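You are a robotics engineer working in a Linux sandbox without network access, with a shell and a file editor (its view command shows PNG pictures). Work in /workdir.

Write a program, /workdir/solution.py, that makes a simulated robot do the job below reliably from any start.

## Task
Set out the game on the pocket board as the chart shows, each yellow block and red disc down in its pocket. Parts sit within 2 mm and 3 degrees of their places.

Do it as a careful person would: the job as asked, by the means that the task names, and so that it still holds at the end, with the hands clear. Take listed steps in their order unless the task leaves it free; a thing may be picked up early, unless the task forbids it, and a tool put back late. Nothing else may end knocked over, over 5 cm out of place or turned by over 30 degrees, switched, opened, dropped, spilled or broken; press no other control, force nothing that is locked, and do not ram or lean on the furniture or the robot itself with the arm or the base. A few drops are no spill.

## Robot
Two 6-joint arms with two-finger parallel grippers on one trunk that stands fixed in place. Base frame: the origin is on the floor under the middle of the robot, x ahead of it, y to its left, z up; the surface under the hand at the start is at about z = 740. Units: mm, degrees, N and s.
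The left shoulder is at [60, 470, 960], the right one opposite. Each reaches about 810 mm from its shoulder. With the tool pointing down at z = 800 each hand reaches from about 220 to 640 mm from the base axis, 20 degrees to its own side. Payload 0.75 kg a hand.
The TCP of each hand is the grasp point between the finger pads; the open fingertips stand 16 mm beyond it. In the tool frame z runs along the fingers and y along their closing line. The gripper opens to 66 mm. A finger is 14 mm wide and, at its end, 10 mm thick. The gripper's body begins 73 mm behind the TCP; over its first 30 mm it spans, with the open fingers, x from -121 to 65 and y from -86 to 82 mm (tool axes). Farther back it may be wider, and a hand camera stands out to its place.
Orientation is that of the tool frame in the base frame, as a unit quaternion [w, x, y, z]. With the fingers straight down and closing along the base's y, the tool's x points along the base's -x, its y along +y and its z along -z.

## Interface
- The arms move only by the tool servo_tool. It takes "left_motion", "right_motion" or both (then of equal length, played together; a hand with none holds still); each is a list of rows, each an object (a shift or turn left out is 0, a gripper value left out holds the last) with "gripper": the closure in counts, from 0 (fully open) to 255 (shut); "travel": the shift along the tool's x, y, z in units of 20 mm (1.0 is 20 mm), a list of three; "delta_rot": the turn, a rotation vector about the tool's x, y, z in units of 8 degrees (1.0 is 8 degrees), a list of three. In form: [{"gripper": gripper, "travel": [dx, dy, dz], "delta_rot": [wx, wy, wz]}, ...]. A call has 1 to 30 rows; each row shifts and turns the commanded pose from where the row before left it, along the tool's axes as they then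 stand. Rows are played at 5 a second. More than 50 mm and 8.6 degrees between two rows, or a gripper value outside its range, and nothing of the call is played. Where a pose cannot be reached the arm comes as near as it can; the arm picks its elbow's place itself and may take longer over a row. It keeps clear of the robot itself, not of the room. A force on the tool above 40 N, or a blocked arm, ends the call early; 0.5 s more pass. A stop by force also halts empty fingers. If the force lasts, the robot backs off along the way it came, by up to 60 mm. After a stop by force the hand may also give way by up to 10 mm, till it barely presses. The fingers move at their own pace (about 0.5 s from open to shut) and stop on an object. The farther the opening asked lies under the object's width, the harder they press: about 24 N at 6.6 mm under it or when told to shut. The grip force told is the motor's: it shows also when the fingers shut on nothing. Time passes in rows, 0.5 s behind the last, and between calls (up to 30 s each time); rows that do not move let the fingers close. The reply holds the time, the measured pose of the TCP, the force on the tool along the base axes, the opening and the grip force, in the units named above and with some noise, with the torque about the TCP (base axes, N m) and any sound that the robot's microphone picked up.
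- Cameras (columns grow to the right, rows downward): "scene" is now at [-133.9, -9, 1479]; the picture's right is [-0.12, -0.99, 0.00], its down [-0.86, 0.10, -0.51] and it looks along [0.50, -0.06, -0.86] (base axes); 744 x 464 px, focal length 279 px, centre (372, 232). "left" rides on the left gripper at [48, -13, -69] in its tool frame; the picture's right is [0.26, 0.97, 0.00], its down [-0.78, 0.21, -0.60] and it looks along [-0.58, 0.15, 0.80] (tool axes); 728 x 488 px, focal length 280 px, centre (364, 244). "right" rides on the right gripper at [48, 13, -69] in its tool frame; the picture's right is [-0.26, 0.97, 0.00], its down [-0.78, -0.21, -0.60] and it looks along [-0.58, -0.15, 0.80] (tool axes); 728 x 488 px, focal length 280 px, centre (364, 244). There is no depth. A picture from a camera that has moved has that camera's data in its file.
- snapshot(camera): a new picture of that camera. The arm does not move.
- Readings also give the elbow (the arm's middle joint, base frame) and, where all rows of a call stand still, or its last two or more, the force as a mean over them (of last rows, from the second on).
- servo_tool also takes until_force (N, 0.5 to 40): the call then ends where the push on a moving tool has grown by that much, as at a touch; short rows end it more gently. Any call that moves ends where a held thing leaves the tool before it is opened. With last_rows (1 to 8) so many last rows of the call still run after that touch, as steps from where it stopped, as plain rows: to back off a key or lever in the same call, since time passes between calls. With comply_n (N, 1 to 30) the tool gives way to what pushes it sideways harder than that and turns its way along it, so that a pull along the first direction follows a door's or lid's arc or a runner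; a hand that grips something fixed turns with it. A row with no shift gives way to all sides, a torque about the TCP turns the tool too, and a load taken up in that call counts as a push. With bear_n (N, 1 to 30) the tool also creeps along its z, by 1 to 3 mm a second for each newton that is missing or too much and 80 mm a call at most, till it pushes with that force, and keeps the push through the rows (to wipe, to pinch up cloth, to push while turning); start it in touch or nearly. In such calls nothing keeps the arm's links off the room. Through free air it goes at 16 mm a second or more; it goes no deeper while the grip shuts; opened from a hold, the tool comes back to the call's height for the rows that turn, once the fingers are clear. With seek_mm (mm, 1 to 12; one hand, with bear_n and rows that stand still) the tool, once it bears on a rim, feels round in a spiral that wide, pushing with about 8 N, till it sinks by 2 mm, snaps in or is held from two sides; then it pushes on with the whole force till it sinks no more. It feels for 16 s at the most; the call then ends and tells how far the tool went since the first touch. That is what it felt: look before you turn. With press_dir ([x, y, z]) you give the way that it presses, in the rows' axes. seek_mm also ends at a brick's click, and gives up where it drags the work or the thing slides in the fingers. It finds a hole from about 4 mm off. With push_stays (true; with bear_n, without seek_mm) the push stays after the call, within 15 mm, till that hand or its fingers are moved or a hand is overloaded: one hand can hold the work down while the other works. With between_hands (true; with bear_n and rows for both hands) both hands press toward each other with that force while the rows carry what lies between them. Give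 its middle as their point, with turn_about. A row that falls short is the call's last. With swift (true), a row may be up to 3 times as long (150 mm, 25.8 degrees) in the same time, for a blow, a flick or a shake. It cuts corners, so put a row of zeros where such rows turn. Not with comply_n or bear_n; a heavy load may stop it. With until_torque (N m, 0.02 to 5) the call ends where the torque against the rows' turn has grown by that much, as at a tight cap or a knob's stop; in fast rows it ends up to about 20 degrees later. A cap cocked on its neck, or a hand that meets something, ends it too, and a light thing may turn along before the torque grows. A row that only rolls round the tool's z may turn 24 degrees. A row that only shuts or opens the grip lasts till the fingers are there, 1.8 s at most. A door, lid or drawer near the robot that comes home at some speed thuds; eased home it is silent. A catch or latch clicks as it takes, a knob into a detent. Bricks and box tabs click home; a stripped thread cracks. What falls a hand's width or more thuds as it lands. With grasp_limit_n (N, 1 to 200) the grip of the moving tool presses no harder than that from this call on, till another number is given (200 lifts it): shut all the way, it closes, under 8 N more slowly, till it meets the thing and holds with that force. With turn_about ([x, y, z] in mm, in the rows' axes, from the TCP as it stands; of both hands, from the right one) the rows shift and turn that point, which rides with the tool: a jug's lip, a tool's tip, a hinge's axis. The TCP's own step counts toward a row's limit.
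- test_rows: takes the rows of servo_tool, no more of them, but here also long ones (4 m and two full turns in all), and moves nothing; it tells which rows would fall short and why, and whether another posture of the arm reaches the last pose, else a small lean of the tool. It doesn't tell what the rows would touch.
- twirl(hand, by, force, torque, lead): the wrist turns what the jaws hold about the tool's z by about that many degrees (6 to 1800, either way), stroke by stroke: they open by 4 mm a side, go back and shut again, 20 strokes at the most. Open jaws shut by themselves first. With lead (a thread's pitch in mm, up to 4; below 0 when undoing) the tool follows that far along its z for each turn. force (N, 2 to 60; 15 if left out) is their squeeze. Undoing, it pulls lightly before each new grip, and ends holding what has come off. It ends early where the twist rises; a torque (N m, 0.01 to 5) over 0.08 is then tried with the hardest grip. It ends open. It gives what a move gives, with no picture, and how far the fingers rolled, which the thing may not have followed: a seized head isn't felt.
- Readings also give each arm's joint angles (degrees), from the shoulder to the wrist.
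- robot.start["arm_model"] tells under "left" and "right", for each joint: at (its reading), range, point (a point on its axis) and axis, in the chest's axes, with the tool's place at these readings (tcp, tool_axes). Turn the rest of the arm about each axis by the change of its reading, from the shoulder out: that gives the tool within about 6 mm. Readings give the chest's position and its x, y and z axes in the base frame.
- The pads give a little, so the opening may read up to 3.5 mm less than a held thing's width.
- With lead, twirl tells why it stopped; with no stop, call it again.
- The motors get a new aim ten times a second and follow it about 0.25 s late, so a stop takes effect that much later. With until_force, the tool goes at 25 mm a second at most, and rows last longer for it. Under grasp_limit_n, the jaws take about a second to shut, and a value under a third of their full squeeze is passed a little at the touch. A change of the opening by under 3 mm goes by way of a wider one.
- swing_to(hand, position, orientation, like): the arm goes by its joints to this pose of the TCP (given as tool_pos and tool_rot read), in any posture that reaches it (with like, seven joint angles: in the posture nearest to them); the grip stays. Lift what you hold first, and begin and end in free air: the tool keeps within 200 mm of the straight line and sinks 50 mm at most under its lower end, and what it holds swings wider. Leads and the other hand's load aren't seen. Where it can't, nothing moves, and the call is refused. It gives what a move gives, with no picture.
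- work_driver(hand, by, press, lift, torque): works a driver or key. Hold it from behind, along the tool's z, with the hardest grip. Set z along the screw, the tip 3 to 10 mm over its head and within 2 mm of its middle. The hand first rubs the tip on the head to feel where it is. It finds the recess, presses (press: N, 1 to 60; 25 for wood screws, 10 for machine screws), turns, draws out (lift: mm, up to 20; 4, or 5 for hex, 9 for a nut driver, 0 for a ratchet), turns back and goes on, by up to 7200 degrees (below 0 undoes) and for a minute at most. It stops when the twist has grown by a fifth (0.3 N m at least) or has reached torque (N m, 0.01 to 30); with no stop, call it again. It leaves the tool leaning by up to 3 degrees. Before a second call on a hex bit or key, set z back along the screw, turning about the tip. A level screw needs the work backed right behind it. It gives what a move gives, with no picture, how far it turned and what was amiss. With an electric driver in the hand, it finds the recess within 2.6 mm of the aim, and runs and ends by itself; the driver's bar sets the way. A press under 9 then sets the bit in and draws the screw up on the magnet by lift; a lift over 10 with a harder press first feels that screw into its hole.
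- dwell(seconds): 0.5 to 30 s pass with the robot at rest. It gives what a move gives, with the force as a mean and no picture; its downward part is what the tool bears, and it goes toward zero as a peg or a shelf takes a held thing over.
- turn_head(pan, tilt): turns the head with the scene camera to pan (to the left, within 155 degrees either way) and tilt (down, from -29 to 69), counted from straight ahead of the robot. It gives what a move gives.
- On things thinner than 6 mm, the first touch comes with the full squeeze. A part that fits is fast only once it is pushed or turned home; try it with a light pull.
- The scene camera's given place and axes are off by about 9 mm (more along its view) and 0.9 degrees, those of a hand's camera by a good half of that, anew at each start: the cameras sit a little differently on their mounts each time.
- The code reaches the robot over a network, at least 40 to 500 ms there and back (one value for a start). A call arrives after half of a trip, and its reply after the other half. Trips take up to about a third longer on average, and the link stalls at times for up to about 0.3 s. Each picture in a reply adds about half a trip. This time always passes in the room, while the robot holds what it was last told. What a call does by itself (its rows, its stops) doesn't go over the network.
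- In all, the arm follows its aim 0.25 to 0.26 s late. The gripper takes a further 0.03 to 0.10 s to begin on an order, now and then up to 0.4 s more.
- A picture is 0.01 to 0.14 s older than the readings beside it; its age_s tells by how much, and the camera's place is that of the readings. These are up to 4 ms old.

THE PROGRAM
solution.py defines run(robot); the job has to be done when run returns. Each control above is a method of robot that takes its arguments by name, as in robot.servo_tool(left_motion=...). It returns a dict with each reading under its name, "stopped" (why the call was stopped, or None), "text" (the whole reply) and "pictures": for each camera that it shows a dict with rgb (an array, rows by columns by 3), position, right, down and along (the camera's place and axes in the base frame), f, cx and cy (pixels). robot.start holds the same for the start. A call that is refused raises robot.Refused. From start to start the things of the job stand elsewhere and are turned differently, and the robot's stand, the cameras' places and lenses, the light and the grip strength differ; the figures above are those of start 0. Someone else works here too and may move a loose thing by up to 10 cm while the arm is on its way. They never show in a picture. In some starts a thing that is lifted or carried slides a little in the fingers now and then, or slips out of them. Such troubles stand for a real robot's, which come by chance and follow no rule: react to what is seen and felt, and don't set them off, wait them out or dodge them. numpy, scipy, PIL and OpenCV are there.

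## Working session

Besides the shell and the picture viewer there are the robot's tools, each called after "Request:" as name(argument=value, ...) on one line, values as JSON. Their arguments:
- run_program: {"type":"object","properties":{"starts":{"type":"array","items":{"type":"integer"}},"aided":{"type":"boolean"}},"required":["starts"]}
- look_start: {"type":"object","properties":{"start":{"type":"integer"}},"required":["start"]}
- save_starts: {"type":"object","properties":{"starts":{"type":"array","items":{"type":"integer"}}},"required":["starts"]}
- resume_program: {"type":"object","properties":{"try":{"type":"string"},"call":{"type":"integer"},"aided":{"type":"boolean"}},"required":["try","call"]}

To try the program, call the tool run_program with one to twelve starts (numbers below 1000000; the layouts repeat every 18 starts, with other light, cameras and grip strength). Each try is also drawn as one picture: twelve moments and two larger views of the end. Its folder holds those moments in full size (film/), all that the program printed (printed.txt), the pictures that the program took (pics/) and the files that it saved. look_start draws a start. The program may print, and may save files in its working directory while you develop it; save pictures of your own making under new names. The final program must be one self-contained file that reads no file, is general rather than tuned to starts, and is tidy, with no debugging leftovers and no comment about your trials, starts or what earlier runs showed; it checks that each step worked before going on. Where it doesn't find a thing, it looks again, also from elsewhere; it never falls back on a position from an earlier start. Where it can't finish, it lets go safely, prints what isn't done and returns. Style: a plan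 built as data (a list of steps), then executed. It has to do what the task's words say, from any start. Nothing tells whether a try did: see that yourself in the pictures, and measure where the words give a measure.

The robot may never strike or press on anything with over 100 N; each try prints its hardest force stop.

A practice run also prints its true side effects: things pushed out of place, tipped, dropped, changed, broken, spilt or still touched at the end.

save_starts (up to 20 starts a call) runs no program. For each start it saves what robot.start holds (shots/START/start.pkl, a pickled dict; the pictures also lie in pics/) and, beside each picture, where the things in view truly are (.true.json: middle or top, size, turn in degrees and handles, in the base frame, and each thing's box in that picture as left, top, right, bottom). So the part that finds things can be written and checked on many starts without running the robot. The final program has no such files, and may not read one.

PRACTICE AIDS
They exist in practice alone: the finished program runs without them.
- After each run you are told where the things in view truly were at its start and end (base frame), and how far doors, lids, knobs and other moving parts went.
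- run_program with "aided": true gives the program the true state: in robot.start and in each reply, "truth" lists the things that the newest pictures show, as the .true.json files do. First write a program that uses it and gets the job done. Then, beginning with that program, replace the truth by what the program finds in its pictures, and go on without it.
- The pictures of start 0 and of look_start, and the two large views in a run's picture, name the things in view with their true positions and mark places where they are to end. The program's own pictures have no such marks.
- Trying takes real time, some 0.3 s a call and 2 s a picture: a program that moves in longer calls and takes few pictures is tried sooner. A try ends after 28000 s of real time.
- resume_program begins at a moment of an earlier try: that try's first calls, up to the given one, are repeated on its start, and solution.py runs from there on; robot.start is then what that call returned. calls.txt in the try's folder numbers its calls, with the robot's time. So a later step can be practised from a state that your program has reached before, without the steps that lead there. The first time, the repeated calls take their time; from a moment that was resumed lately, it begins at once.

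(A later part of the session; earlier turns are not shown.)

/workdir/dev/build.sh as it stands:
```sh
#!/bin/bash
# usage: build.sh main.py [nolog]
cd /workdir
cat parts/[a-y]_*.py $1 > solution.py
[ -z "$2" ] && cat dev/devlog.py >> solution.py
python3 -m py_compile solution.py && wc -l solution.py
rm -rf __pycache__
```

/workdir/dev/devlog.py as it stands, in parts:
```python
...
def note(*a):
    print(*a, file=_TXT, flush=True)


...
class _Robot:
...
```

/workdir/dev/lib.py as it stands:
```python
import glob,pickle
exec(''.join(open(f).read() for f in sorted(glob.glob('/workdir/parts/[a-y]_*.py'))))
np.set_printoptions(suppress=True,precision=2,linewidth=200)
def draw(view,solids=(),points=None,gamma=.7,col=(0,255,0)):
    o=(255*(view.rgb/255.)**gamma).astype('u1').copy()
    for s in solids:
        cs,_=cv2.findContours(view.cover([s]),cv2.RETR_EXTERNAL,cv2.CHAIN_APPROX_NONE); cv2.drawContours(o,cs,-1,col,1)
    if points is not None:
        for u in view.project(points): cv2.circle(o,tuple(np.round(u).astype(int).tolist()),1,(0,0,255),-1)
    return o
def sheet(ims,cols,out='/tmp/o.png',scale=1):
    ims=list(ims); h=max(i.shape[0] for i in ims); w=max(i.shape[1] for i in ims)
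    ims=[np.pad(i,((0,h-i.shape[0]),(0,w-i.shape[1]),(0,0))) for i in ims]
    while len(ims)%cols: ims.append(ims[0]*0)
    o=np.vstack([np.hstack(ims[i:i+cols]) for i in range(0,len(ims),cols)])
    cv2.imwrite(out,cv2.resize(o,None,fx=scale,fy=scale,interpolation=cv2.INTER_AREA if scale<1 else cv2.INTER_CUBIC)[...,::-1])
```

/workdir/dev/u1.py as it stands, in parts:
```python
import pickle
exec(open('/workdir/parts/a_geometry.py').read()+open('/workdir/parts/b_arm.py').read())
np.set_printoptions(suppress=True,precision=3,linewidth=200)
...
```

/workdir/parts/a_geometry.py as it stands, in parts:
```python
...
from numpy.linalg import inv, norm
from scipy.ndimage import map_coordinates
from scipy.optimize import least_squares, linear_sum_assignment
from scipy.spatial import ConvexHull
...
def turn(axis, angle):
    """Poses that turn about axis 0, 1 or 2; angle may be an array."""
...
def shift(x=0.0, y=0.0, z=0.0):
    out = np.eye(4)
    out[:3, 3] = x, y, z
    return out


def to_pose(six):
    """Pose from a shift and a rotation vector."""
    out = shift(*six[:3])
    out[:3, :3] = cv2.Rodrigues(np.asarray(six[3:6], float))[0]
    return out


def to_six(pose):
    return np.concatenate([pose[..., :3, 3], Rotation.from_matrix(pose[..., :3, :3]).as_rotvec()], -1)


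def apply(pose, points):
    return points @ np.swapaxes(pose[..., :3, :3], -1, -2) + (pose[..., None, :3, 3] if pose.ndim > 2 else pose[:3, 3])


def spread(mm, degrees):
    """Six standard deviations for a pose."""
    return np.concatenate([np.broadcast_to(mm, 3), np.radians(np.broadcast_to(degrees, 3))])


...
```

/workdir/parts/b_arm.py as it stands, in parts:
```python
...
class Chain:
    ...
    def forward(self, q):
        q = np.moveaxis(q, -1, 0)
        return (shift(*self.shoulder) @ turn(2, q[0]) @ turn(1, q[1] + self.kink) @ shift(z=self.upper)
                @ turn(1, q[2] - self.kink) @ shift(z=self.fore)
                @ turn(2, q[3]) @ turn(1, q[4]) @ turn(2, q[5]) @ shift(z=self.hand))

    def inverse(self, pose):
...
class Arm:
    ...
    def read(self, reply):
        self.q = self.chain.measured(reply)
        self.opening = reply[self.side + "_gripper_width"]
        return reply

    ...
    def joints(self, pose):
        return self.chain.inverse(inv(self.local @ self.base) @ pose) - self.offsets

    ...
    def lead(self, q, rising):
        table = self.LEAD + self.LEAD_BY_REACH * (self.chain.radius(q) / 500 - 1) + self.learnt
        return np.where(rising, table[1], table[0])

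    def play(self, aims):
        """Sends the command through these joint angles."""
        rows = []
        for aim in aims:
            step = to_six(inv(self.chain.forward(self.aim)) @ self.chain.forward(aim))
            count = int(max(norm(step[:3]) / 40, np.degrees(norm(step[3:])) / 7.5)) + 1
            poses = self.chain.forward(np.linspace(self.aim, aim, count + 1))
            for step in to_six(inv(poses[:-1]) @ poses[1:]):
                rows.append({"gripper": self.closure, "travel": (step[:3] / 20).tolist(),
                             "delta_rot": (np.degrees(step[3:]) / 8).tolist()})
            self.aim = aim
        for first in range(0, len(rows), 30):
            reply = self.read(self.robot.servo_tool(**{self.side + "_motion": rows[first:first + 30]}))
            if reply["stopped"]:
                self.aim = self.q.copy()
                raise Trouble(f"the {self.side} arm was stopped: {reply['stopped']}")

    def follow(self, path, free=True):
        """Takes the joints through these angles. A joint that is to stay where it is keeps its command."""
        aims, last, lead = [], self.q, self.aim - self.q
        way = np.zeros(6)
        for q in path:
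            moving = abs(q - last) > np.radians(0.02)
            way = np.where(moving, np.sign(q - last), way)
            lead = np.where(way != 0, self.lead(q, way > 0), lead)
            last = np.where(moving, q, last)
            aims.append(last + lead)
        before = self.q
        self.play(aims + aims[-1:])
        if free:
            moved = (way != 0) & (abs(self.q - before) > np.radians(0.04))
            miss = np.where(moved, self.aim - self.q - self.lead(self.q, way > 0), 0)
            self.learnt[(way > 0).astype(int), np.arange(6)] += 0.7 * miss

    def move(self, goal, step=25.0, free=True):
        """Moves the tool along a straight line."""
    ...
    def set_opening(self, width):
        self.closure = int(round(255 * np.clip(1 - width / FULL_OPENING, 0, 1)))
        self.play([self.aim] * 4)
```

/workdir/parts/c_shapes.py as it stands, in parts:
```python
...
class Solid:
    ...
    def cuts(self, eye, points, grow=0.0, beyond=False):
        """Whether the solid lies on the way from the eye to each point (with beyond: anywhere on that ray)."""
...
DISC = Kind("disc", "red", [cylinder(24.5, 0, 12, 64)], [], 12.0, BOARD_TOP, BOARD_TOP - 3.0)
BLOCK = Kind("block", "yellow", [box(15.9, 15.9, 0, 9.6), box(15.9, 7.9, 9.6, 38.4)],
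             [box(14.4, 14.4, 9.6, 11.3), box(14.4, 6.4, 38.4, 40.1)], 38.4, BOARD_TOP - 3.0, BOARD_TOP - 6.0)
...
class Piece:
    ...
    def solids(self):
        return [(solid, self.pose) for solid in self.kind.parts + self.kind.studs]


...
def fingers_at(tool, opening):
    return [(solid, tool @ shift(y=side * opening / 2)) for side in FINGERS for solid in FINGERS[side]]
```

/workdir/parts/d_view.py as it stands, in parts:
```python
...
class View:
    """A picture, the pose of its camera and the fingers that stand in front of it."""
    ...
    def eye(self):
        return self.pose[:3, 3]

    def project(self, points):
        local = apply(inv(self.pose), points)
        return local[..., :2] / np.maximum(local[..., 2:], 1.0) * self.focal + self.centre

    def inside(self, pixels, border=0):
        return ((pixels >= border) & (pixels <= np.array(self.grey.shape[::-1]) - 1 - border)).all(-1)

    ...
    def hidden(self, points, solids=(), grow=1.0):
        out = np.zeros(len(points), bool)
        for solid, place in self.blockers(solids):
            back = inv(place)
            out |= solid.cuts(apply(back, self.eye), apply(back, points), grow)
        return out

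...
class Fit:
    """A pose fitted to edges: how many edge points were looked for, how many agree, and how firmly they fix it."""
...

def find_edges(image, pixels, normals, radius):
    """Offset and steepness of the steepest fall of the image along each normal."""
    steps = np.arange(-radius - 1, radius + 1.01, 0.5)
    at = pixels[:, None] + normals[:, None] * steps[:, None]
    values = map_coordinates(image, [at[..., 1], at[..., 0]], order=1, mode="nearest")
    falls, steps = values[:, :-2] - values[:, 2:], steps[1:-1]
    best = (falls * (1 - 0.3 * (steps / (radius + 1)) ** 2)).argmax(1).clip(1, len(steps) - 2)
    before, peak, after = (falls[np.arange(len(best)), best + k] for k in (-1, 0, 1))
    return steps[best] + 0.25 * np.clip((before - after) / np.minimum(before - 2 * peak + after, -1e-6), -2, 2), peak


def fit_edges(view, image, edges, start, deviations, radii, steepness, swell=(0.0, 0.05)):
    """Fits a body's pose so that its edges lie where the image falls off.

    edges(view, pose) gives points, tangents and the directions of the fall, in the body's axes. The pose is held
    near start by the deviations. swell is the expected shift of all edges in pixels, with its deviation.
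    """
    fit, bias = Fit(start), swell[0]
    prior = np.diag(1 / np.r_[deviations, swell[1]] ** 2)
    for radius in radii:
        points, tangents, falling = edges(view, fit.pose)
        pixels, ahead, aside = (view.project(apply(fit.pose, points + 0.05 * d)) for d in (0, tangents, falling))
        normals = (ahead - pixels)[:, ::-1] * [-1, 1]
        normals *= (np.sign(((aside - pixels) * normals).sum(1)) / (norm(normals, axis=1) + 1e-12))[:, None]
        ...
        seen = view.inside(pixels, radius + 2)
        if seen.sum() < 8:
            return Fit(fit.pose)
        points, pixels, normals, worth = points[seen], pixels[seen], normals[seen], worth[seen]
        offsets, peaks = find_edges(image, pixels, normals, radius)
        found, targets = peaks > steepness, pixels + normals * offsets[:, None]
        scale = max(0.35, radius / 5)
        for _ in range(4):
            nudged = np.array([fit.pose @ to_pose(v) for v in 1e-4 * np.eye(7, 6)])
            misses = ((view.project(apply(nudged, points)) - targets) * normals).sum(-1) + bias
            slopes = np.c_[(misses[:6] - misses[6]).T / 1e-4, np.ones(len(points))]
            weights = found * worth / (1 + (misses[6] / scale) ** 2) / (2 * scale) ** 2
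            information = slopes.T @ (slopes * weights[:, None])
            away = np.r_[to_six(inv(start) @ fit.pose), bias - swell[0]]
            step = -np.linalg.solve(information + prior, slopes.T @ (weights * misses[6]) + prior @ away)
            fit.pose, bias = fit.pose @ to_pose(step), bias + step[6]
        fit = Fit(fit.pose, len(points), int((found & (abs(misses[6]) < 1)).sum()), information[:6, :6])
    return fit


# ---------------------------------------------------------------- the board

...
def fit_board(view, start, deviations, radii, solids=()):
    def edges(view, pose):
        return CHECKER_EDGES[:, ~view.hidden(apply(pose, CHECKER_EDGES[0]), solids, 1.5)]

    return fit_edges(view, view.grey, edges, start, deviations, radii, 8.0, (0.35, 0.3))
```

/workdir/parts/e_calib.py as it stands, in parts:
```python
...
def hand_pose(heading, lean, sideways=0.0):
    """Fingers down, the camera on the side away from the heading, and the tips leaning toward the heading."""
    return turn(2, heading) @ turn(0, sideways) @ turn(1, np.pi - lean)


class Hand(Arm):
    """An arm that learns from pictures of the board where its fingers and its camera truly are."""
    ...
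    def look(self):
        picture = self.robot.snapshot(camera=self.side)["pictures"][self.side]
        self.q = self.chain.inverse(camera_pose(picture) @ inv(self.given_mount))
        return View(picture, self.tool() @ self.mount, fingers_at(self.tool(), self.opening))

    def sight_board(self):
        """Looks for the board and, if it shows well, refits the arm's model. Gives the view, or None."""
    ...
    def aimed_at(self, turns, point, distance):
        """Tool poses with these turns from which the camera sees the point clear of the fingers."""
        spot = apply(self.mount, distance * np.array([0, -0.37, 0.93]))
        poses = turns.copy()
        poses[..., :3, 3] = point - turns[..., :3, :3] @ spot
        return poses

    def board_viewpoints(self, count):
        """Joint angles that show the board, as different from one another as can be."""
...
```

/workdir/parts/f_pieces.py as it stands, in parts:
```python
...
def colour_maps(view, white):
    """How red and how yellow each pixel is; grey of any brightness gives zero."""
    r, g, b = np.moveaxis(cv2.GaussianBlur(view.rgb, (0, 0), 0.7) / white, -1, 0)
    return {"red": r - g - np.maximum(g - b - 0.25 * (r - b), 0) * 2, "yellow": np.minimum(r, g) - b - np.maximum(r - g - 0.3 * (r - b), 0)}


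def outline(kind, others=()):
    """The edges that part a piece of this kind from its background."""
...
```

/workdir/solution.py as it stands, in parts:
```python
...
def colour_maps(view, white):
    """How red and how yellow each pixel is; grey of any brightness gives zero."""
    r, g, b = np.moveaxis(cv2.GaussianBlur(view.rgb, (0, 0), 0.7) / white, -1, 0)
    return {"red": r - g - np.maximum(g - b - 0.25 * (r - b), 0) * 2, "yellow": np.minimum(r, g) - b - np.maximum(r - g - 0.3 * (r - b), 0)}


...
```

View /tmp/o.png

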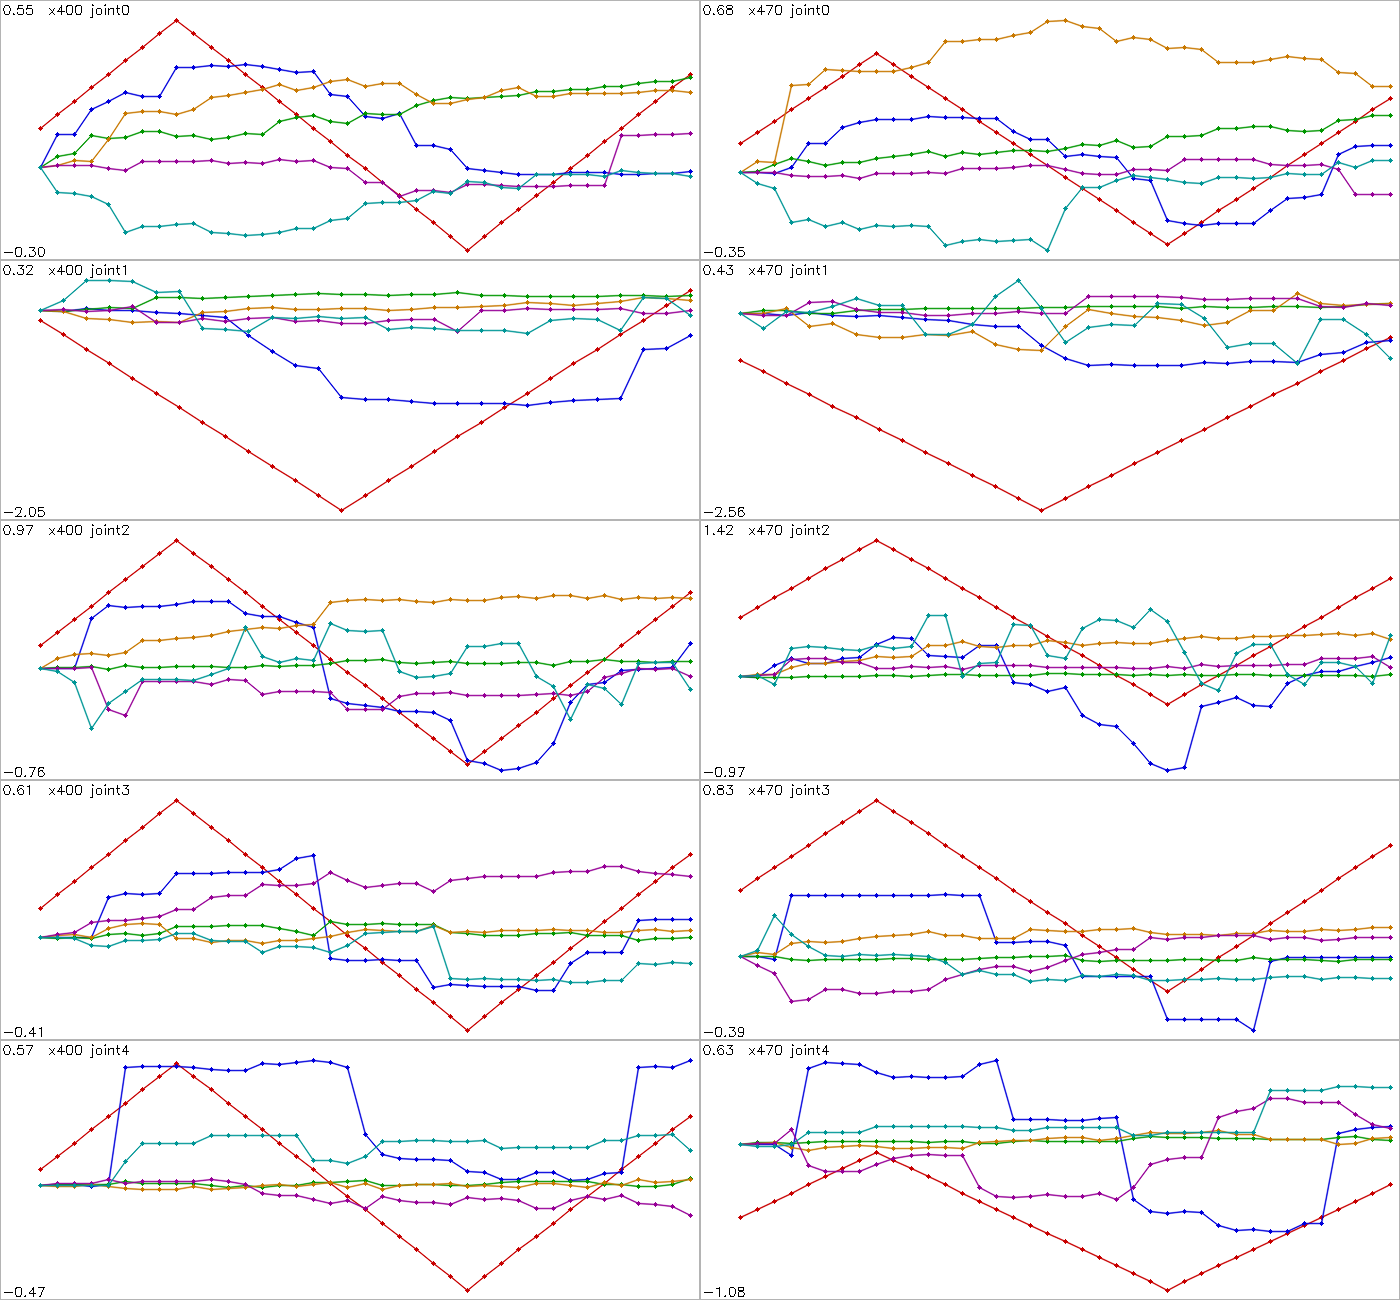

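```bash
cd /workdir; python3 - <<'EOF'
s=open('parts/d_view.py').read()
s=s.replace("def fit_edges(view, image, edges, start, deviations, radii, steepness, swell=(0.0, 0.05)):","def fit_edges(view, image, edges, start, deviations, radii, steepness, swell, pivot=np.eye(4)):")
s=s.replace("near start by the deviations. swell","near start by the deviations, which count about the pivot. swell")
s=s.replace("nudged = np.array([fit.pose @ to_pose(v) for v in 1e-4 * np.eye(7, 6)])","nudged = np.array([fit.pose @ pivot @ to_pose(v) @ inv(pivot) for v in 1e-4 * np.eye(7, 6)])")
s=s.replace("to_six(inv(start) @ fit.pose), bias","to_six(inv(start @ pivot) @ fit.pose @ pivot), bias")
s=s.replace("fit.pose, bias = fit.pose @ to_pose(step), bias","fit.pose, bias = fit.pose @ pivot @ to_pose(step) @ inv(pivot), bias")
open('parts/d_view.py','w').write(s)
EOF
cat > dev/u6.py <<'EOF'
exec(open('/workdir/dev/lib.py').read())
L=pickle.load(open('/workdir/runs/008_start0/log.pkl','rb'))
ims=[]
def crop(v,img,pts,u=(264,110),n=200,k=2.4):
    o=cv2.resize(img[u[1]:u[1]+n,u[0]:u[0]+n],None,fx=k,fy=k,interpolation=cv2.INTER_CUBIC)
    if o.ndim==2: o=np.dstack([o]*3)
    o=o.clip(0,255).astype('u1').copy()
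    for p in (v.project(pts)-u+.5)*k-.5: cv2.circle(o,tuple(np.round(p).astype(int).tolist()),0,(0,80,255),-1)
    return o
for i,d in enumerate(L):
    if d['tag']=='view':
        r=L[i-1]['reply']; p=r['pictures']['right']; v=View(p,d['pose'],fingers_at(d['tool'],d['opening']))
        t=min(r['truth'],key=lambda t:norm(np.array(t['centre'][:2])-[327,-100]-d['tool'][:2,3]))
        kind=DISC if 'disc' in t['name'] else BLOCK
        P=shift(t['centre'][0]-327,t['centre'][1]+100,t['centre'][2]-740-kind.height/2)@turn(2,np.radians(t['yaw']))
        if d['what'] in('over','pressed'):
            b=fit_board(v,np.eye(4),spread(1.5,.4),(5,3,2,2),Piece(kind,P).solids()); v.pose=inv(b.pose)@v.pose
            print('      board',b.sought,b.agreeing,to_six(b.pose)/spread(1,1))
        if d['what'] in('opened','left'): continue
        m=colour_maps(v,np.ones(3))[kind.colour]
        tool=v.pose@inv(d['mount'])
        pivot=inv(P)@tool@shift(3,0,12)
        f=fit_edges(v,m,outline(kind),P,spread((3,3,2),(1,3,1)),(6,4,3,2,2),4,(0.2,.1),pivot)
        G=inv(tool)@f.pose; sd=np.sqrt(np.diag(inv(f.information+np.diag(1/spread((3,3,2),(1,3,1))**2))))/spread(1,1)
        print(d['what'].ljust(7),kind.name,f.sought,f.agreeing,'vs truth',f.pose[:3,3]-P[:3,3],'tilt',np.degrees(f.pose[:2,2]),'G',G[:3,3],np.degrees(G[:2,2]),'sd',sd)
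        if d['what'] in('over',) or (d['what']=='open' and kind is BLOCK): ims+=[crop(v,255*(v.rgb/255)**.6,apply(f.pose,outline(kind)(v,f.pose)[0]),(264,100 if kind is BLOCK else 80)),crop(v,m*1.6,np.zeros((0,3)),(264,100 if kind is BLOCK else 80))]
sheet(ims,4,scale=.8)
EOF
python3 dev/u6.py
```

```text
hover   disc 214 165 vs truth [-0.12  0.12 -0.81] tilt [ 0.1  -0.18] G [ 1.71 -1.3  63.9 ] [0.15 0.4 ] sd [0.93 0.51 0.27 0.65 1.14 0.96]
open    disc 214 197 vs truth [-0.14 -0.22 -0.79] tilt [ 0.69 -1.48] G [ 8.94  5.98 24.85] [ 0.6  -1.69] sd [0.12 0.1  0.09 0.37 0.54 0.88]
shut    disc 190 178 vs truth [-0.24  0.07 -0.69] tilt [ 0.63 -0.79] G [10.17 -0.28 24.81] [-0.22 -1.56] sd [0.08 0.13 0.1  0.4  0.59 0.89]
lifted  disc 189 181 vs truth [-0.11 -0.75 -0.31] tilt [ 0.56 -0.34] G [10.22 -0.23 24.63] [-1.21 -2.04] sd [0.08 0.12 0.1  0.42 0.56 0.9 ]
      board 186 186 [-0.43 -0.24 -0.65 -0.03 -0.26  0.01]
over    disc 191 177 vs truth [-0.15  0.11 -1.04] tilt [ 0.93 -0.34] G [10.39 -0.21 24.9 ] [-0.44 -1.54] sd [0.08 0.13 0.1  0.44 0.58 0.89]
      board 170 170 [-0.15 -0.31 -0.85 -0.03 -0.21 -0.03]
pressed disc 189 171 vs truth [ 0.36  0.27 -0.77] tilt [ 0.37 -0.51] G [10.5  -0.19 24.77] [-1.24 -1.6 ] sd [0.08 0.13 0.1  0.42 0.59 0.9 ]
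hover   block 165 150 vs truth [-0.66  1.82 -2.01] tilt [ 0.67 -3.16] G [ 2.76 -0.06 81.37] [2.41 0.19] sd [0.35 0.21 0.48 0.31 0.3  0.35]
open    block 165 142 vs truth [-1.    3.36 -1.55] tilt [ 1.38 -5.58] G [-4.25  0.84 35.36] [5.87 0.11] sd [0.1  0.06 0.19 0.24 0.24 0.29]
shut    block 85 77 vs truth [-0.61  3.49 -0.23] tilt [ 1.46 -6.96] G [-4.17 -0.45 33.78] [7.19 0.3 ] sd [0.34 0.17 0.69 0.73 0.63 0.39]
lifted  block 85 77 vs truth [-0.85  3.41 -1.15] tilt [ 1.47 -6.48] G [-4.46 -0.62 34.63] [ 6.59 -0.11] sd [0.34 0.17 0.67 0.73 0.63 0.39]
      board 131 118 [-0.29 -0.12 -0.62  0.04 -0.03 -0.02]
over    block 89 89 vs truth [0.63 0.35 0.11] tilt [-1.08  0.04] G [-0.75 -0.15 34.05] [1.13 0.15] sd [0.32 0.15 0.49 0.66 0.61 0.4 ]
      board 119 105 [-0.09 -0.09 -0.58  0.04  0.01 -0.03]
pressed block 89 89 vs truth [-0.12 -0.05 -0.24] tilt [-1.53  0.06] G [-0.82 -0.24 34.27] [1.08 0.31] sd [0.32 0.15 0.48 0.67 0.61 0.39]
hover   block 156 107 vs truth [-0.07  2.03 -2.64] tilt [-0.24 -3.1 ] G [ 1.51  0.74 81.6 ] [ 3.04 -0.14] sd [0.61 0.37 0.61 0.37 0.53 0.37]
open    block 142 88 vs truth [ 0.38  0.07 -1.83] tilt [ 0.05 -0.02] G [ 0.62  0.26 36.06] [ 0.32 -0.12] sd [0.26 0.09 0.29 0.25 0.53 0.29]
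shut    block 81 44 vs truth [-0.12  0.53 -1.7 ] tilt [-0.52  0.57] G [ 0.7  -0.54 36.05] [-0.46  0.25] sd [0.27 0.12 0.32 0.32 0.66 0.41]
lifted  block 83 71 vs truth [ 0.22 -0.13 -1.19] tilt [-0.42  1.08] G [ 1.15 -0.54 35.91] [-1.04  0.15] sd [0.33 0.14 0.34 0.48 0.77 0.34]
      board 189 174 [-0.12 -0.45 -0.42  0.01 -0.08 -0.01]
over    block 83 69 vs truth [ 0.75  0.11 -1.25] tilt [0.04 0.62] G [ 0.8  -0.49 35.89] [-0.35 -0.15] sd [0.3  0.13 0.35 0.34 0.67 0.34]
      board 182 167 [ 0.02 -0.44 -0.67  0.01 -0.09 -0.03]
pressed block 72 49 vs truth [ 0.93  3.94 -1.39] tilt [ 0.19 -6.04] G [-2.03 -0.96 35.77] [ 5.82 -0.62] sd [0.32 0.17 0.5  0.39 0.71 0.45]
hover   disc 214 202 vs truth [-0.06  0.06 -0.27] tilt [-0.67  0.82] G [13.08 -0.79 63.54] [-15.51  -0.58] sd [0.44 0.42 0.2  0.55 0.58 0.92]
open    disc 214 203 vs truth [ 0.18  0.23 -0.54] tilt [-0.44  1.03] G [ 3.32  1.09 20.36] [-15.05  -0.74] sd [0.06 0.06 0.14 0.35 0.27 0.89]
shut    disc 169 167 vs truth [-0.71 -0.08 -0.13] tilt [-0.69  0.93] G [ 3.33 -0.4  19.98] [-15.15  -0.58] sd [0.06 0.06 0.17 0.36 0.32 0.9 ]
lifted  disc 169 169 vs truth [-0.35 -0.26 -0.13] tilt [-0.22  0.24] G [ 3.29 -0.37 19.87] [-14.81  -0.66] sd [0.06 0.06 0.18 0.38 0.32 0.89]
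      board 245 188 [-0.44 -0.09 -0.16 -0.03 -0.03  0.07]
over    disc 170 167 vs truth [ 0.72 -0.45 -0.29] tilt [0.75 0.65] G [ 3.24 -0.32 20.04] [-15.22  -0.27] sd [0.06 0.06 0.18 0.37 0.33 0.9 ]
      board 239 178 [ 0.01 -0.24 -0.66  0.04 -0.01 -0.05]
pressed disc 170 168 vs truth [ 0.19  0.32 -0.41] tilt [-0.2   0.18] G [ 3.18 -0.4  19.98] [-14.96   0.17] sd [0.06 0.06 0.19 0.37 0.34 0.9 ]
```

View /tmp/o.png

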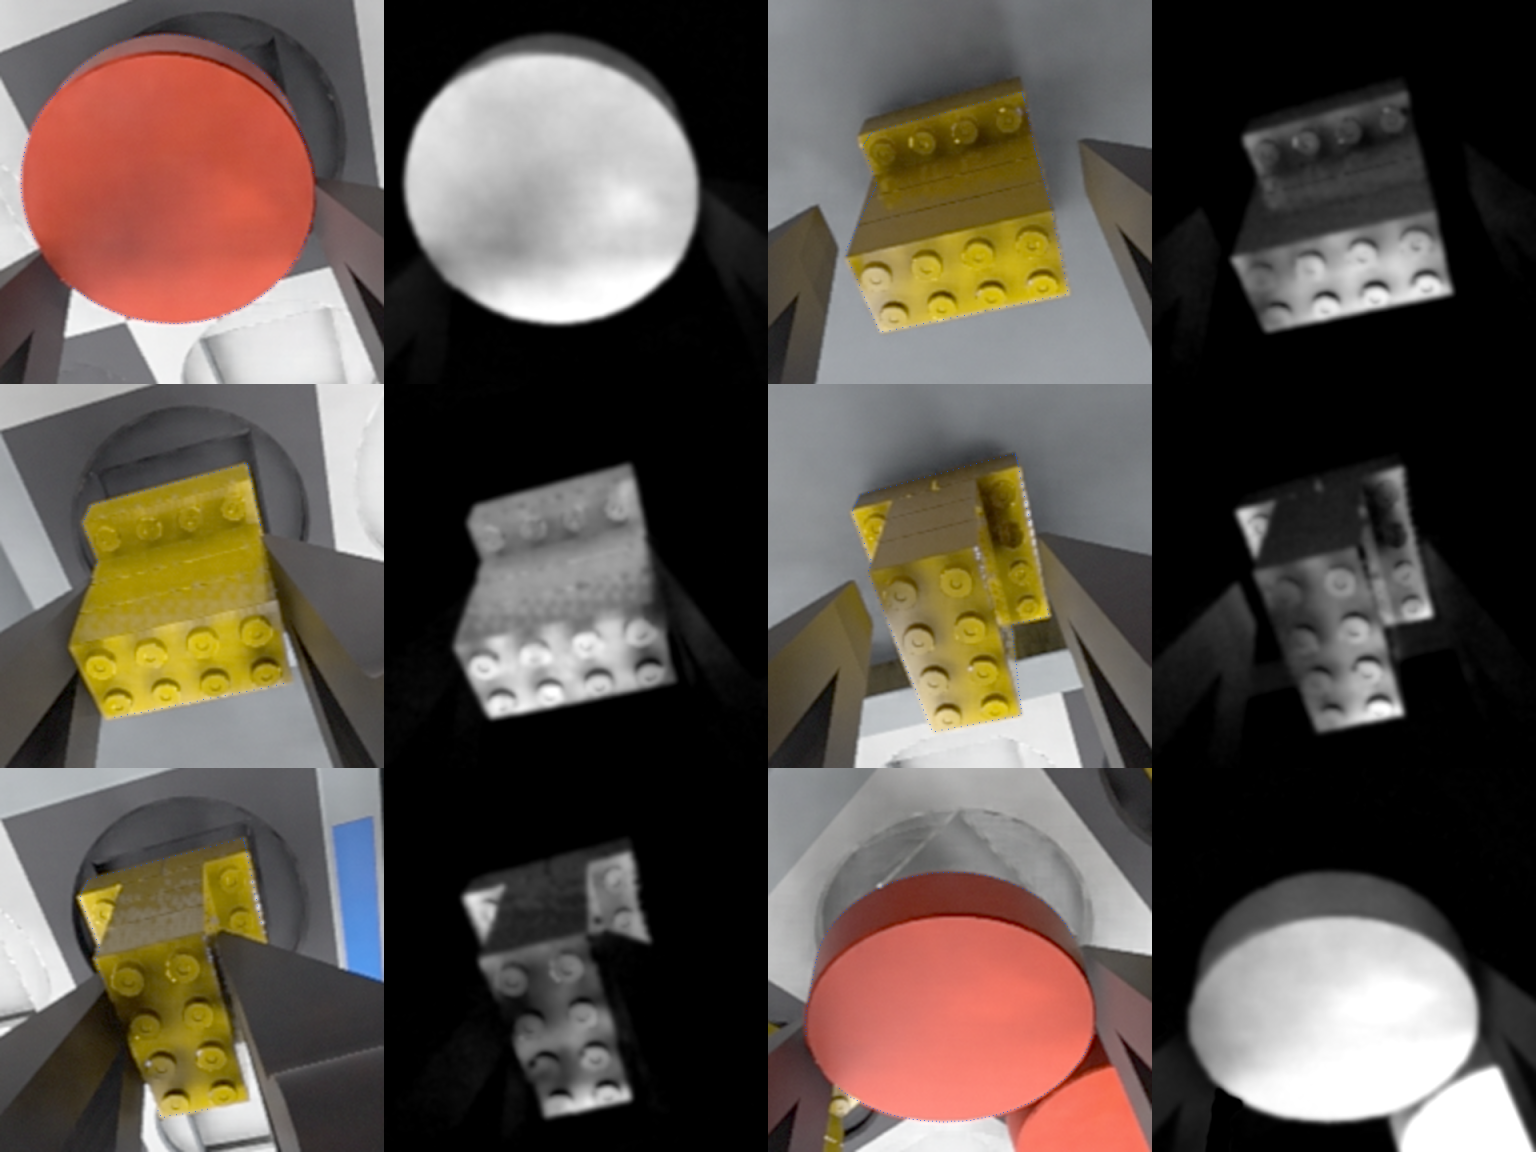

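```bash
cd /workdir; python3 - <<'EOF'
s=open('parts/d_view.py').read()
a=s.index("def find_edges"); b=s.index("# ---------------------------------------------------------------- the board")
s=s[:a]+'''def edge_normals(view, pose, edges):
    """Pixels of the edge points, their normals in the picture, which are creases, and what each point is worth.

    Edges are points, tangents and the directions in which the image falls off; a crease may fall either way.
    """
    points, tangents, falling = edges
    pixels, ahead, aside = (view.project(apply(pose, points + 0.05 * d)) for d in (0, tangents, falling))
    normals = (ahead - pixels)[:, ::-1] * [-1, 1]
    lengths = norm(normals, axis=1) + 1e-12
    normals *= (np.where(((aside - pixels) * normals).sum(1) < 0, -1, 1) / lengths)[:, None]
    return pixels, normals, ~falling.any(1), np.minimum(lengths / 0.05 / 3, 1)


def falls_at(image, pixels, normals, creases):
    """How steeply the image falls along the normals; the last axis but one runs over the edge points."""
    before, after = (cv2.remap(image, (pixels + k * normals).astype(np.float32), None, cv2.INTER_LINEAR,
                               borderMode=cv2.BORDER_REPLICATE) for k in (-0.5, 0.5))
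    return np.where(creases, abs(before - after), before - after)


def search_edges(view, image, edges, poses, steepness):
    """Scores from 0 to 1 that tell how well the edges meet the image in each of these poses."""
    _, normals, creases, worth = edge_normals(view, poses[len(poses) // 2], edges)
    falls = np.maximum(falls_at(image, view.project(apply(poses, edges[0])), normals, creases), 0)
    return (falls / (falls + steepness)) @ worth / worth.sum()


def fit_edges(view, image, edges, start, deviations, radii, steepness, swell, pivot=np.eye(4), guess=None):
    """Fits a body's pose, from the guess on, so that edges(view, pose) lie where the image falls off.

    The pose is held near start by the deviations, which count about the pivot. swell is the shift of all
    outlines in pixels that the camera's blur is expected to cause, with its deviation.
    """
    fit, bias = Fit(start if guess is None else guess), swell[0]
    prior = np.diag(1 / np.r_[deviations, swell[1]] ** 2)
    for radius in radii:
        model = edges(view, fit.pose)
        model = model[:, view.inside(view.project(apply(fit.pose, model[0])), radius + 2)]
        if model.shape[1] < 8:
            return Fit(fit.pose)
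        pixels, normals, creases, worth = edge_normals(view, fit.pose, model)
        steps = np.arange(-radius - 0.5, radius + 0.6, 0.5)
        falls = falls_at(image, pixels + steps[:, None, None] * normals, normals, creases)
        peaks = (falls[1:-1] >= falls[:-2]) & (falls[1:-1] >= falls[2:]) & (falls[1:-1] > steepness)
        best = (peaks * falls[1:-1] * (1 - 0.5 * (steps[1:-1, None] / radius) ** 2)).argmax(0) + 1
        before, peak, after = (falls[best + k, np.arange(len(best))] for k in (-1, 0, 1))
        offsets = steps[best] + 0.25 * np.clip((before - after) / np.minimum(before - 2 * peak + after, -1e-6), -1, 1)
        found, targets, scale = peaks.any(0), pixels + normals * offsets[:, None], max(0.35, radius / 5)
        for _ in range(4):
            nudged = np.array([fit.pose @ pivot @ to_pose(v) @ inv(pivot) for v in 1e-4 * np.eye(7, 6)])
            misses = ((view.project(apply(nudged, model[0])) - targets) * normals).sum(-1) + bias * ~creases
            slopes = np.c_[(misses[:6] - misses[6]).T / 1e-4, ~creases]
            weights = found * worth / (1 + (misses[6] / scale) ** 2) / (2 * scale) ** 2
            information = slopes.T @ (slopes * weights[:, None])
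            away = np.r_[to_six(inv(start @ pivot) @ fit.pose @ pivot), bias - swell[0]]
            step = -np.linalg.solve(information + prior, slopes.T @ (weights * misses[6]) + prior @ away)
            fit.pose, bias = fit.pose @ pivot @ to_pose(step) @ inv(pivot), bias + step[6]
        fit = Fit(fit.pose, len(pixels), int((found & (abs(misses[6]) < 1)).sum()), information[:6, :6])
    return fit


'''+s[b:]
open('parts/d_view.py','w').write(s)
s=open('parts/a_geometry.py').read()
s=s.replace("from scipy.ndimage import map_coordinates\n","")
open('parts/a_geometry.py','w').write(s)
EOF
cat > parts/f_pieces.py <<'EOF'

# ---------------------------------------------------------------- pieces in pictures

def colour_maps(view, white):
    """How red and how yellow each pixel is; grey of any brightness gives zero."""
    r, g, b = np.moveaxis(cv2.GaussianBlur(view.rgb, (0, 0), 0.7) / np.float32(white), -1, 0)
    return {"red": r - g - np.maximum(g - b - 0.25 * (r - b), 0) * 2, "yellow": np.minimum(r, g) - b - np.maximum(r - g - 0.3 * (r - b), 0)}


def piece_edges(kind, others=()):
    """The outline of a piece against its background and the creases round its top faces."""
    def edges(view, pose):
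        eye, found = apply(inv(pose), view.eye), []
        for part in kind.parts:
            rays = part.points - eye
            facing = [(rays * faces).sum(1) < 0 for faces in (part.first, part.second)]
            outline = facing[0] != facing[1]
            keep = outline | (facing[0] & facing[1] & (part.second[:, 2] > 0.5))
            points, outline, outward = part.points[keep], outline[keep], (part.first + part.second)[keep]
            clear = ~view.hidden(apply(pose, points), others)
            for other in kind.parts + kind.studs:
                if other is not part:
                    near = points + 0.3 * outward * [1, 1, 0]
                    clear &= ~np.where(outline, other.cuts(eye, near, 0.1, beyond=True), other.cuts(eye, near, 0.1))
            found.append(np.array([points, part.tangents[keep], outward * outline[:, None]])[:, clear])
        return np.concatenate(found, 1)
    return edges


def settle_piece(view, image, kind, start, pivot, deviations, others=()):
    """Fits a piece near start. It searches along the three loosest axes of the pivot, then fits all six."""
    edges, pose = piece_edges(kind, others), start
    scale = np.r_[1, 1, 1, 1 / 20, 1 / 20, 1 / 20]
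    loose = np.argsort(-deviations / scale)[:3]
    pixel = norm(start[:3, 3] - view.eye) / view.focal
    for step, blur, count in ((1.5, 0.6 / pixel, 7), (max(0.5, pixel), 0.1, 6)):
        grid = np.zeros(((2 * count + 1) ** 3, 6))
        grid[:, loose] = np.array(list(product(range(-count, count + 1), repeat=3))) * step * scale[loose]
        moves = np.tile(np.eye(4), (len(grid), 1, 1))
        moves[:, :3, 3], moves[:, :3, :3] = grid[:, :3], Rotation.from_rotvec(grid[:, 3:]).as_matrix()
        poses = pose @ pivot @ moves @ inv(pivot)
        model = edges(view, pose)
        if model.shape[1] < 8:
            return Fit(start)
        scores = search_edges(view, cv2.GaussianBlur(image, (0, 0), blur), model, poses, 6 / max(blur, 1))
        away = to_six(inv(start @ pivot) @ poses @ pivot) / deviations
        pose = poses[(scores - 0.02 * np.log1p((away ** 2).sum(1))).argmax()]
    return fit_edges(view, image, edges, start, deviations, (2, 1.5, 1.5), 2.5, (0.15, 0.1), pivot, pose)

EOF
python3 - <<'EOF'
s=open('/workdir/dev/u6.py').read()
s=s.replace("f=fit_edges(v,m,outline(kind),P,spread((3,3,2),(1,3,1)),(6,4,3,2,2),4,(0.2,.1),pivot)","P1=P@pivot@to_pose(np.random.randn(6)*spread((3,.3,2),(.1,4,.1)))@inv(pivot); t0=time.time(); f=settle_piece(v,m,kind,P1,pivot,spread((4,1,3),(.7,6,.7)))")
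s=s.replace("outline(kind)","piece_edges(kind)").replace("ims=[]","ims=[]; import time").replace("'sd',sd","round(time.time()-t0,2)")
open('/workdir/dev/u6.py','w').write(s)
EOF
python3 dev/u6.py | grep -v board
```

```text
hover   disc 274 233 vs truth [-0.19 -0.04 -0.51] tilt [ 0.14 -0.28] G [ 1.87 -1.23 63.59] [0.24 0.35] 0.63
open    disc 271 240 vs truth [-0.16 -0.3  -0.62] tilt [ 0.88 -0.98] G [ 9.02  5.99 24.68] [ 0.09 -1.84] 0.21
shut    disc 249 227 vs truth [-0.28 -0.07 -0.39] tilt [0.71 0.35] G [10.31 -0.27 24.51] [-1.37 -1.56] 0.15
lifted  disc 248 233 vs truth [-0.13 -0.83 -0.14] tilt [ 0.48 -0.03] G [10.3  -0.21 24.46] [-1.51 -1.94] 0.16
over    disc 249 227 vs truth [-0.22 -0.04 -0.67] tilt [1.56 1.28] G [10.54 -0.15 24.53] [-2.11 -2.05] 0.15
pressed disc 249 222 vs truth [ 0.3   0.15 -0.49] tilt [0.73 0.49] G [10.61 -0.14 24.49] [-2.26 -1.88] 0.16
hover   block 223 175 vs truth [-0.22 -0.35 -2.17] tilt [-0.06  0.5 ] G [ 4.97  0.04 81.49] [-1.33  0.01] 0.15
open    block 221 203 vs truth [-0.27  0.   -1.61] tilt [0.09 0.21] G [-0.81  0.94 35.42] [-0.06 -0.02] 0.14
shut    block 143 129 vs truth [ 0.13  0.27 -1.5 ] tilt [-0.21  0.26] G [-0.86 -0.4  35.05] [-0.22  0.2 ] 0.11
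lifted  block 144 136 vs truth [-0.05 -0.16 -1.92] tilt [-0.26  0.57] G [-0.8  -0.49 35.41] [-0.67 -0.2 ] 0.11
over    block 141 117 vs truth [ 0.77  0.23 -0.86] tilt [0.25 0.18] G [-0.89 -0.27 35.03] [-0.18  0.29] 0.12
pressed block 141 130 vs truth [-0.15 -0.06 -0.71] tilt [-0.6   0.08] G [-0.79 -0.25 34.75] [0.15 0.32] 0.1
hover   block 251 201 vs truth [-0.37  0.11 -2.04] tilt [ 0.75 -0.1 ] G [ 3.44  0.93 81.  ] [-0.02 -0.96] 0.21
open    block 209 155 vs truth [ 0.31 -0.2  -1.41] tilt [-0.08 -0.11] G [ 0.89  0.32 35.65] [0.41 0.  ] 0.13
shut    block 134 99 vs truth [-0.3   0.28 -1.05] tilt [ 0.54 -0.22] G [ 0.97 -0.37 35.39] [ 0.28 -0.86] 0.1
lifted  block 135 112 vs truth [ 0.16 -0.19 -0.54] tilt [ 0.23 -0.1 ] G [ 1.22 -0.49 35.26] [ 0.11 -0.55] 0.09
over    block 127 99 vs truth [ 0.69 -0.06 -0.77] tilt [-0.1   0.07] G [ 0.97 -0.43 35.42] [ 0.2 -0. ] 0.1
pressed block 128 81 vs truth [ 0.41  0.35 -0.81] tilt [-0.25  0.37] G [ 1.56 -0.43 35.16] [-0.6  -0.21] 0.09
hover   disc 289 272 vs truth [-0.19  0.16 -0.55] tilt [ 1.11 -0.53] G [13.   -0.81 63.85] [-13.38  -0.24] 0.32
open    disc 286 230 vs truth [ 0.15  0.19 -0.78] tilt [ 0.8  -0.03] G [ 3.37  1.14 20.6 ] [-13.5   -0.41] 0.18
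shut    disc 240 197 vs truth [-0.85  0.02 -0.58] tilt [ 0.85 -0.27] G [ 3.28 -0.43 20.45] [-13.29  -0.26] 0.16
lifted  disc 237 183 vs truth [-0.65 -0.03 -0.7 ] tilt [ 1.44 -0.8 ] G [ 3.07 -0.43 20.51] [-12.91  -0.54] 0.18
over    disc 239 233 vs truth [ 0.76 -0.43 -0.34] tilt [0.34 0.36] G [ 3.23 -0.35 20.1 ] [-14.79  -0.05] 0.15
pressed disc 239 231 vs truth [ 0.13  0.26 -0.33] tilt [-0.17  0.1 ] G [ 3.24 -0.38 19.87] [-14.91   0.12] 0.16
```

```bash
cd /workdir; python3 - <<'EOF'
s=open('parts/b_arm.py').read()
s=s.replace("(abs(self.q - before) > np.radians(0.04))","(abs(self.q - before) > np.radians(0.8))").replace("+= 0.7 * miss","+= 0.5 * miss")
s=s.replace("def play(self, aims):","def play(self, aims, **options):").replace("rows[first:first + 30]}))","rows[first:first + 30]}, **options))")
open('parts/b_arm.py','w').write(s)
EOF
cat > dev/x3.py <<'EOF'

def run(robot):
    board = np.array([327, -100, 740.])
    hands = {s: Hand(robot, s) for s in ('left', 'right')}
    for h in hands.values():
        h.base = shift(*-board)
    hands['left'].move(shift(300 - 330, 400 + 100, 310) @ hand_pose(0, 0))
    h = hands['right']
    h.move(h.aimed_at(hand_pose(0.5, 0.1), np.array([0, 0, 10]), 260))
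    h.sight_board()
    for T in h.board_viewpoints(5):
        h.move(T)
        v = h.sight_board()
    rng = np.random.default_rng(0)

    def snap(tag):
        v = h.look()
        keep('view', what=tag, pose=v.pose, tool=h.tool(), opening=h.opening, mount=h.mount, q=h.q)
        note(tag, _Robot.calls, [(t['name'][:5], np.array(t['centre']) - board, t['yaw'], t['tilt']) for t in robot.truth if norm((t['centre'] - board - h.tool()[:3, 3])[:2]) < 25])
        return v

    jobs = [(DISC, (388, -244), 0, (1, 0), 1.5, 0.25), (BLOCK, (458, -331), -166, (1, 1), np.radians(104), 0.25)]
    for kind, xy, yaw, cell, heading, lean in jobs:
        h.local = np.eye(4)
        P = shift(xy[0] - 327, xy[1] + 100) @ turn(2, np.radians(yaw))
        grasp = shift(*P[:3, 3]) @ shift(z=8 if kind is DISC else 22) @ hand_pose(heading, lean) @ shift(-3, 0, -12)
        h.set_opening(64 if kind is DISC else 48)
        h.move(shift(z=90) @ grasp); h.move(shift(z=20) @ grasp, step=12)
        h.move(grasp, step=4, free=False)
        h.set_opening(0)
        G = inv(h.tool()) @ P
        h.move(shift(z=60) @ h.tool(), step=12)
        C = min([shift(cell[0] * 62, cell[1] * 62) @ turn(2, a) for a in np.arange(4) * np.pi / 2], key=lambda T: abs(h.joints(T @ inv(G))[5]))
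        h.move(shift(z=65) @ C @ inv(G))
        h.move(shift(z=20) @ C @ inv(G), step=12)

        def measure(G):
            v = snap('over')
            b = fit_board(v, np.eye(4), spread(1.5, .4), (5, 3, 2, 2), Piece(kind, h.tool() @ G).solids())
            v.pose = inv(b.pose) @ v.pose
            h.local = inv(b.pose) @ h.local
            f = settle_piece(v, colour_maps(v, np.ones(3))[kind.colour], kind, h.tool() @ G, inv(G) @ shift(3, 0, 12), spread((3, 1, 2), (.7, 3, .7)))
            note('fit', b.agreeing, f.sought, f.agreeing, to_six(inv(C) @ f.pose) / spread(1, 1), 'moved in hand', to_six(inv(h.tool() @ G) @ f.pose) / spread(1, 1))
            return inv(h.tool()) @ f.pose
        G = measure(G)
        mouth = 13 if kind is DISC else 9
        err = lambda: (h.tool() @ G)[:3, 3] - C[:3, 3]
        at = lambda z, o=(0, 0): shift(o[0], o[1], z) @ C @ inv(G)
        F = lambda: np.array(robot.last['right_force'])

        def runup(o, z):
            h.move(at(mouth + 14, o + np.array([3, -3])), step=8)
            h.move(at(z, o), step=2.5)
        off = np.zeros(2)
        for k in range(10):
            runup(off, mouth + 2.5); e1 = err()
            h.move(at(mouth - 7, off), step=2.5, free=False); e2 = err()
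            note('peck', k, 'off', off, 'above', e1, 'down', e2, 'F', F())
            off -= 0.4 * e1[:2]
        G = measure(G)
        for k in range(7):
            a = rng.uniform(0, 6.3); o = off + 2.7 * np.array([np.cos(a), np.sin(a)])
            h.move(at(mouth + 14, o + np.array([3, -3])), step=8)
            h.move(at(mouth - 3, o), step=2.5, free=False)
            line = [(err(), F()[2])]
            for i in range(6):
                e = err()
                if e[2] < mouth - 2: break
                d = -e[:2] / norm(e[:2]) * max(norm(e[:2]), 1.5)
                T = h.chain.forward(h.aim); T[:2, 3] += d
                h.play(np.linspace(h.aim, h.chain.inverse(T), 4)[1:])
                line.append((err(), F()[2]))
            note('slide', *line)
        h.move(at(mouth + 7, off), step=8)
        G = measure(G)
        for k in range(4):
            a = rng.uniform(0, 6.3); o = off + 2.7 * np.array([np.cos(a), np.sin(a)])
            h.move(at(mouth + 14, o + np.array([3, -3])), step=8)
            h.move(at(mouth + 0.5, o), step=2.5, free=False); e1 = err()
            t0 = robot.last['time_s']
            r = h.read(robot.servo_tool(right_motion=[dict(gripper=255)] * 3, bear_n=8, seek_mm=5, press_dir=(-h.tool()[2, :3]).tolist()))
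            note('seek', e1, err(), F(), r['time_s'] - t0, r['stopped'], {k: v for k, v in r.items() if 'right' in k and not any(w in k for w in ('tool_', 'force', 'torque', 'width', 'angles', 'elbow'))}, r['text'][:300] if k == 0 else '')
            h.aim = h.q + h.lead(h.q, np.array([1, 1, 0, 1, 0, 1]) > 0)
            if k < 3:
                h.move(at(mouth + 14, o), step=8); h.move(at(mouth + 7, o), step=8)
                G = measure(G)
        G = measure(G)
        h.set_opening(h.opening + 10)
        snap('opened')
        h.move(shift(z=50) @ h.tool(), step=10)
        snap('left')
        h.move(shift(z=40) @ h.tool())
EOF
dev/build.sh dev/x3.py
```

```text
772 solution.py
```

Request:
run_program(starts=[0], aided=true)

```text
start 0: the program ran to its end; ended at 399 s after 175 calls; force stops 1, the hardest at 40 N; side effects: none; picture: runs/010_start0/film.png
truly, at the start (base frame, mm): glued block middle [458.0, -331.0, 759.0], turned -166.0 degrees; thick disc middle [388.0, -244.0, 746.0], turned 50.0 degrees; glued block middle [381.0, 162.0, 759.0], turned 64.0 degrees; glued block middle [487.0, -113.0, 759.0], turned 36.0 degrees; thick disc middle [230.0, -310.0, 746.0], turned 17.0 degrees; thick disc middle [477.0, 95.0, 746.0], turned -68.0 degrees; thick disc middle [301.0, 117.0, 746.0], turned 173.0 degrees; glued block middle [309.0, -227.0, 759.0], turned 87.0 degrees; glued block middle [396.0, 43.0, 759.0], turned -17.0 degrees; game chart middle [646.0, -114.0, 786.0], turned -88.0 degrees; yellow plug middle [381.0, 335.0, 746.0], turned -90.0 degrees; yellow lead middle [271.0, 365.0, 743.0]; yellow plug middle [381.0, 395.0, 746.0], turned -90.0 degrees
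truly, at the end (base frame, mm): glued block middle [447.0, -238.0, 759.0], turned -165.0 degrees; thick disc middle [404.0, -123.0, 759.0], turned 56.0 degrees; glued block middle [381.0, 162.0, 759.0], turned 64.0 degrees; glued block middle [487.0, -113.0, 759.0], turned 36.0 degrees; thick disc middle [230.0, -310.0, 746.0], turned 17.0 degrees; thick disc middle [477.0, 95.0, 746.0], turned -68.0 degrees; thick disc middle [301.0, 117.0, 746.0], turned 173.0 degrees; glued block middle [309.0, -227.0, 759.0], turned 87.0 degrees; glued block middle [396.0, 43.0, 759.0], turned -17.0 degrees; game chart middle [646.0, -114.0, 786.0], turned -88.0 degrees; yellow lead middle [271.0, 365.0, 743.0]; yellow plug middle [381.0, 395.0, 746.0], turned -90.0 degrees; yellow plug middle [381.0, 335.0, 746.0], turned -90.0 degrees
^^^^^^^
  File "solution.py", line 225, in move
    self.follow(np.where(usable[:, None], path, plain), free)
    ~~~~~~~~~~~^^^^^^^^^^^^^^^^^^^^^^^^^^^^^^^^^^^^^^^^^^^^^^
  File "solution.py", line 206, in follow
    self.play(aims + aims[-1:])
    ~~~~~~~~~^^^^^^^^^^^^^^^^^^
  File "solution.py", line 193, in play
    raise Trouble(f"the {self.side} arm was stopped: {reply['stopped']}")
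<run_path>.Trouble: the right arm was stopped: stopped in row 5 (right hand): the force on the tool passed its limit at 40 N (the readings are from after the stop); the commanded pose is now the measured one
```

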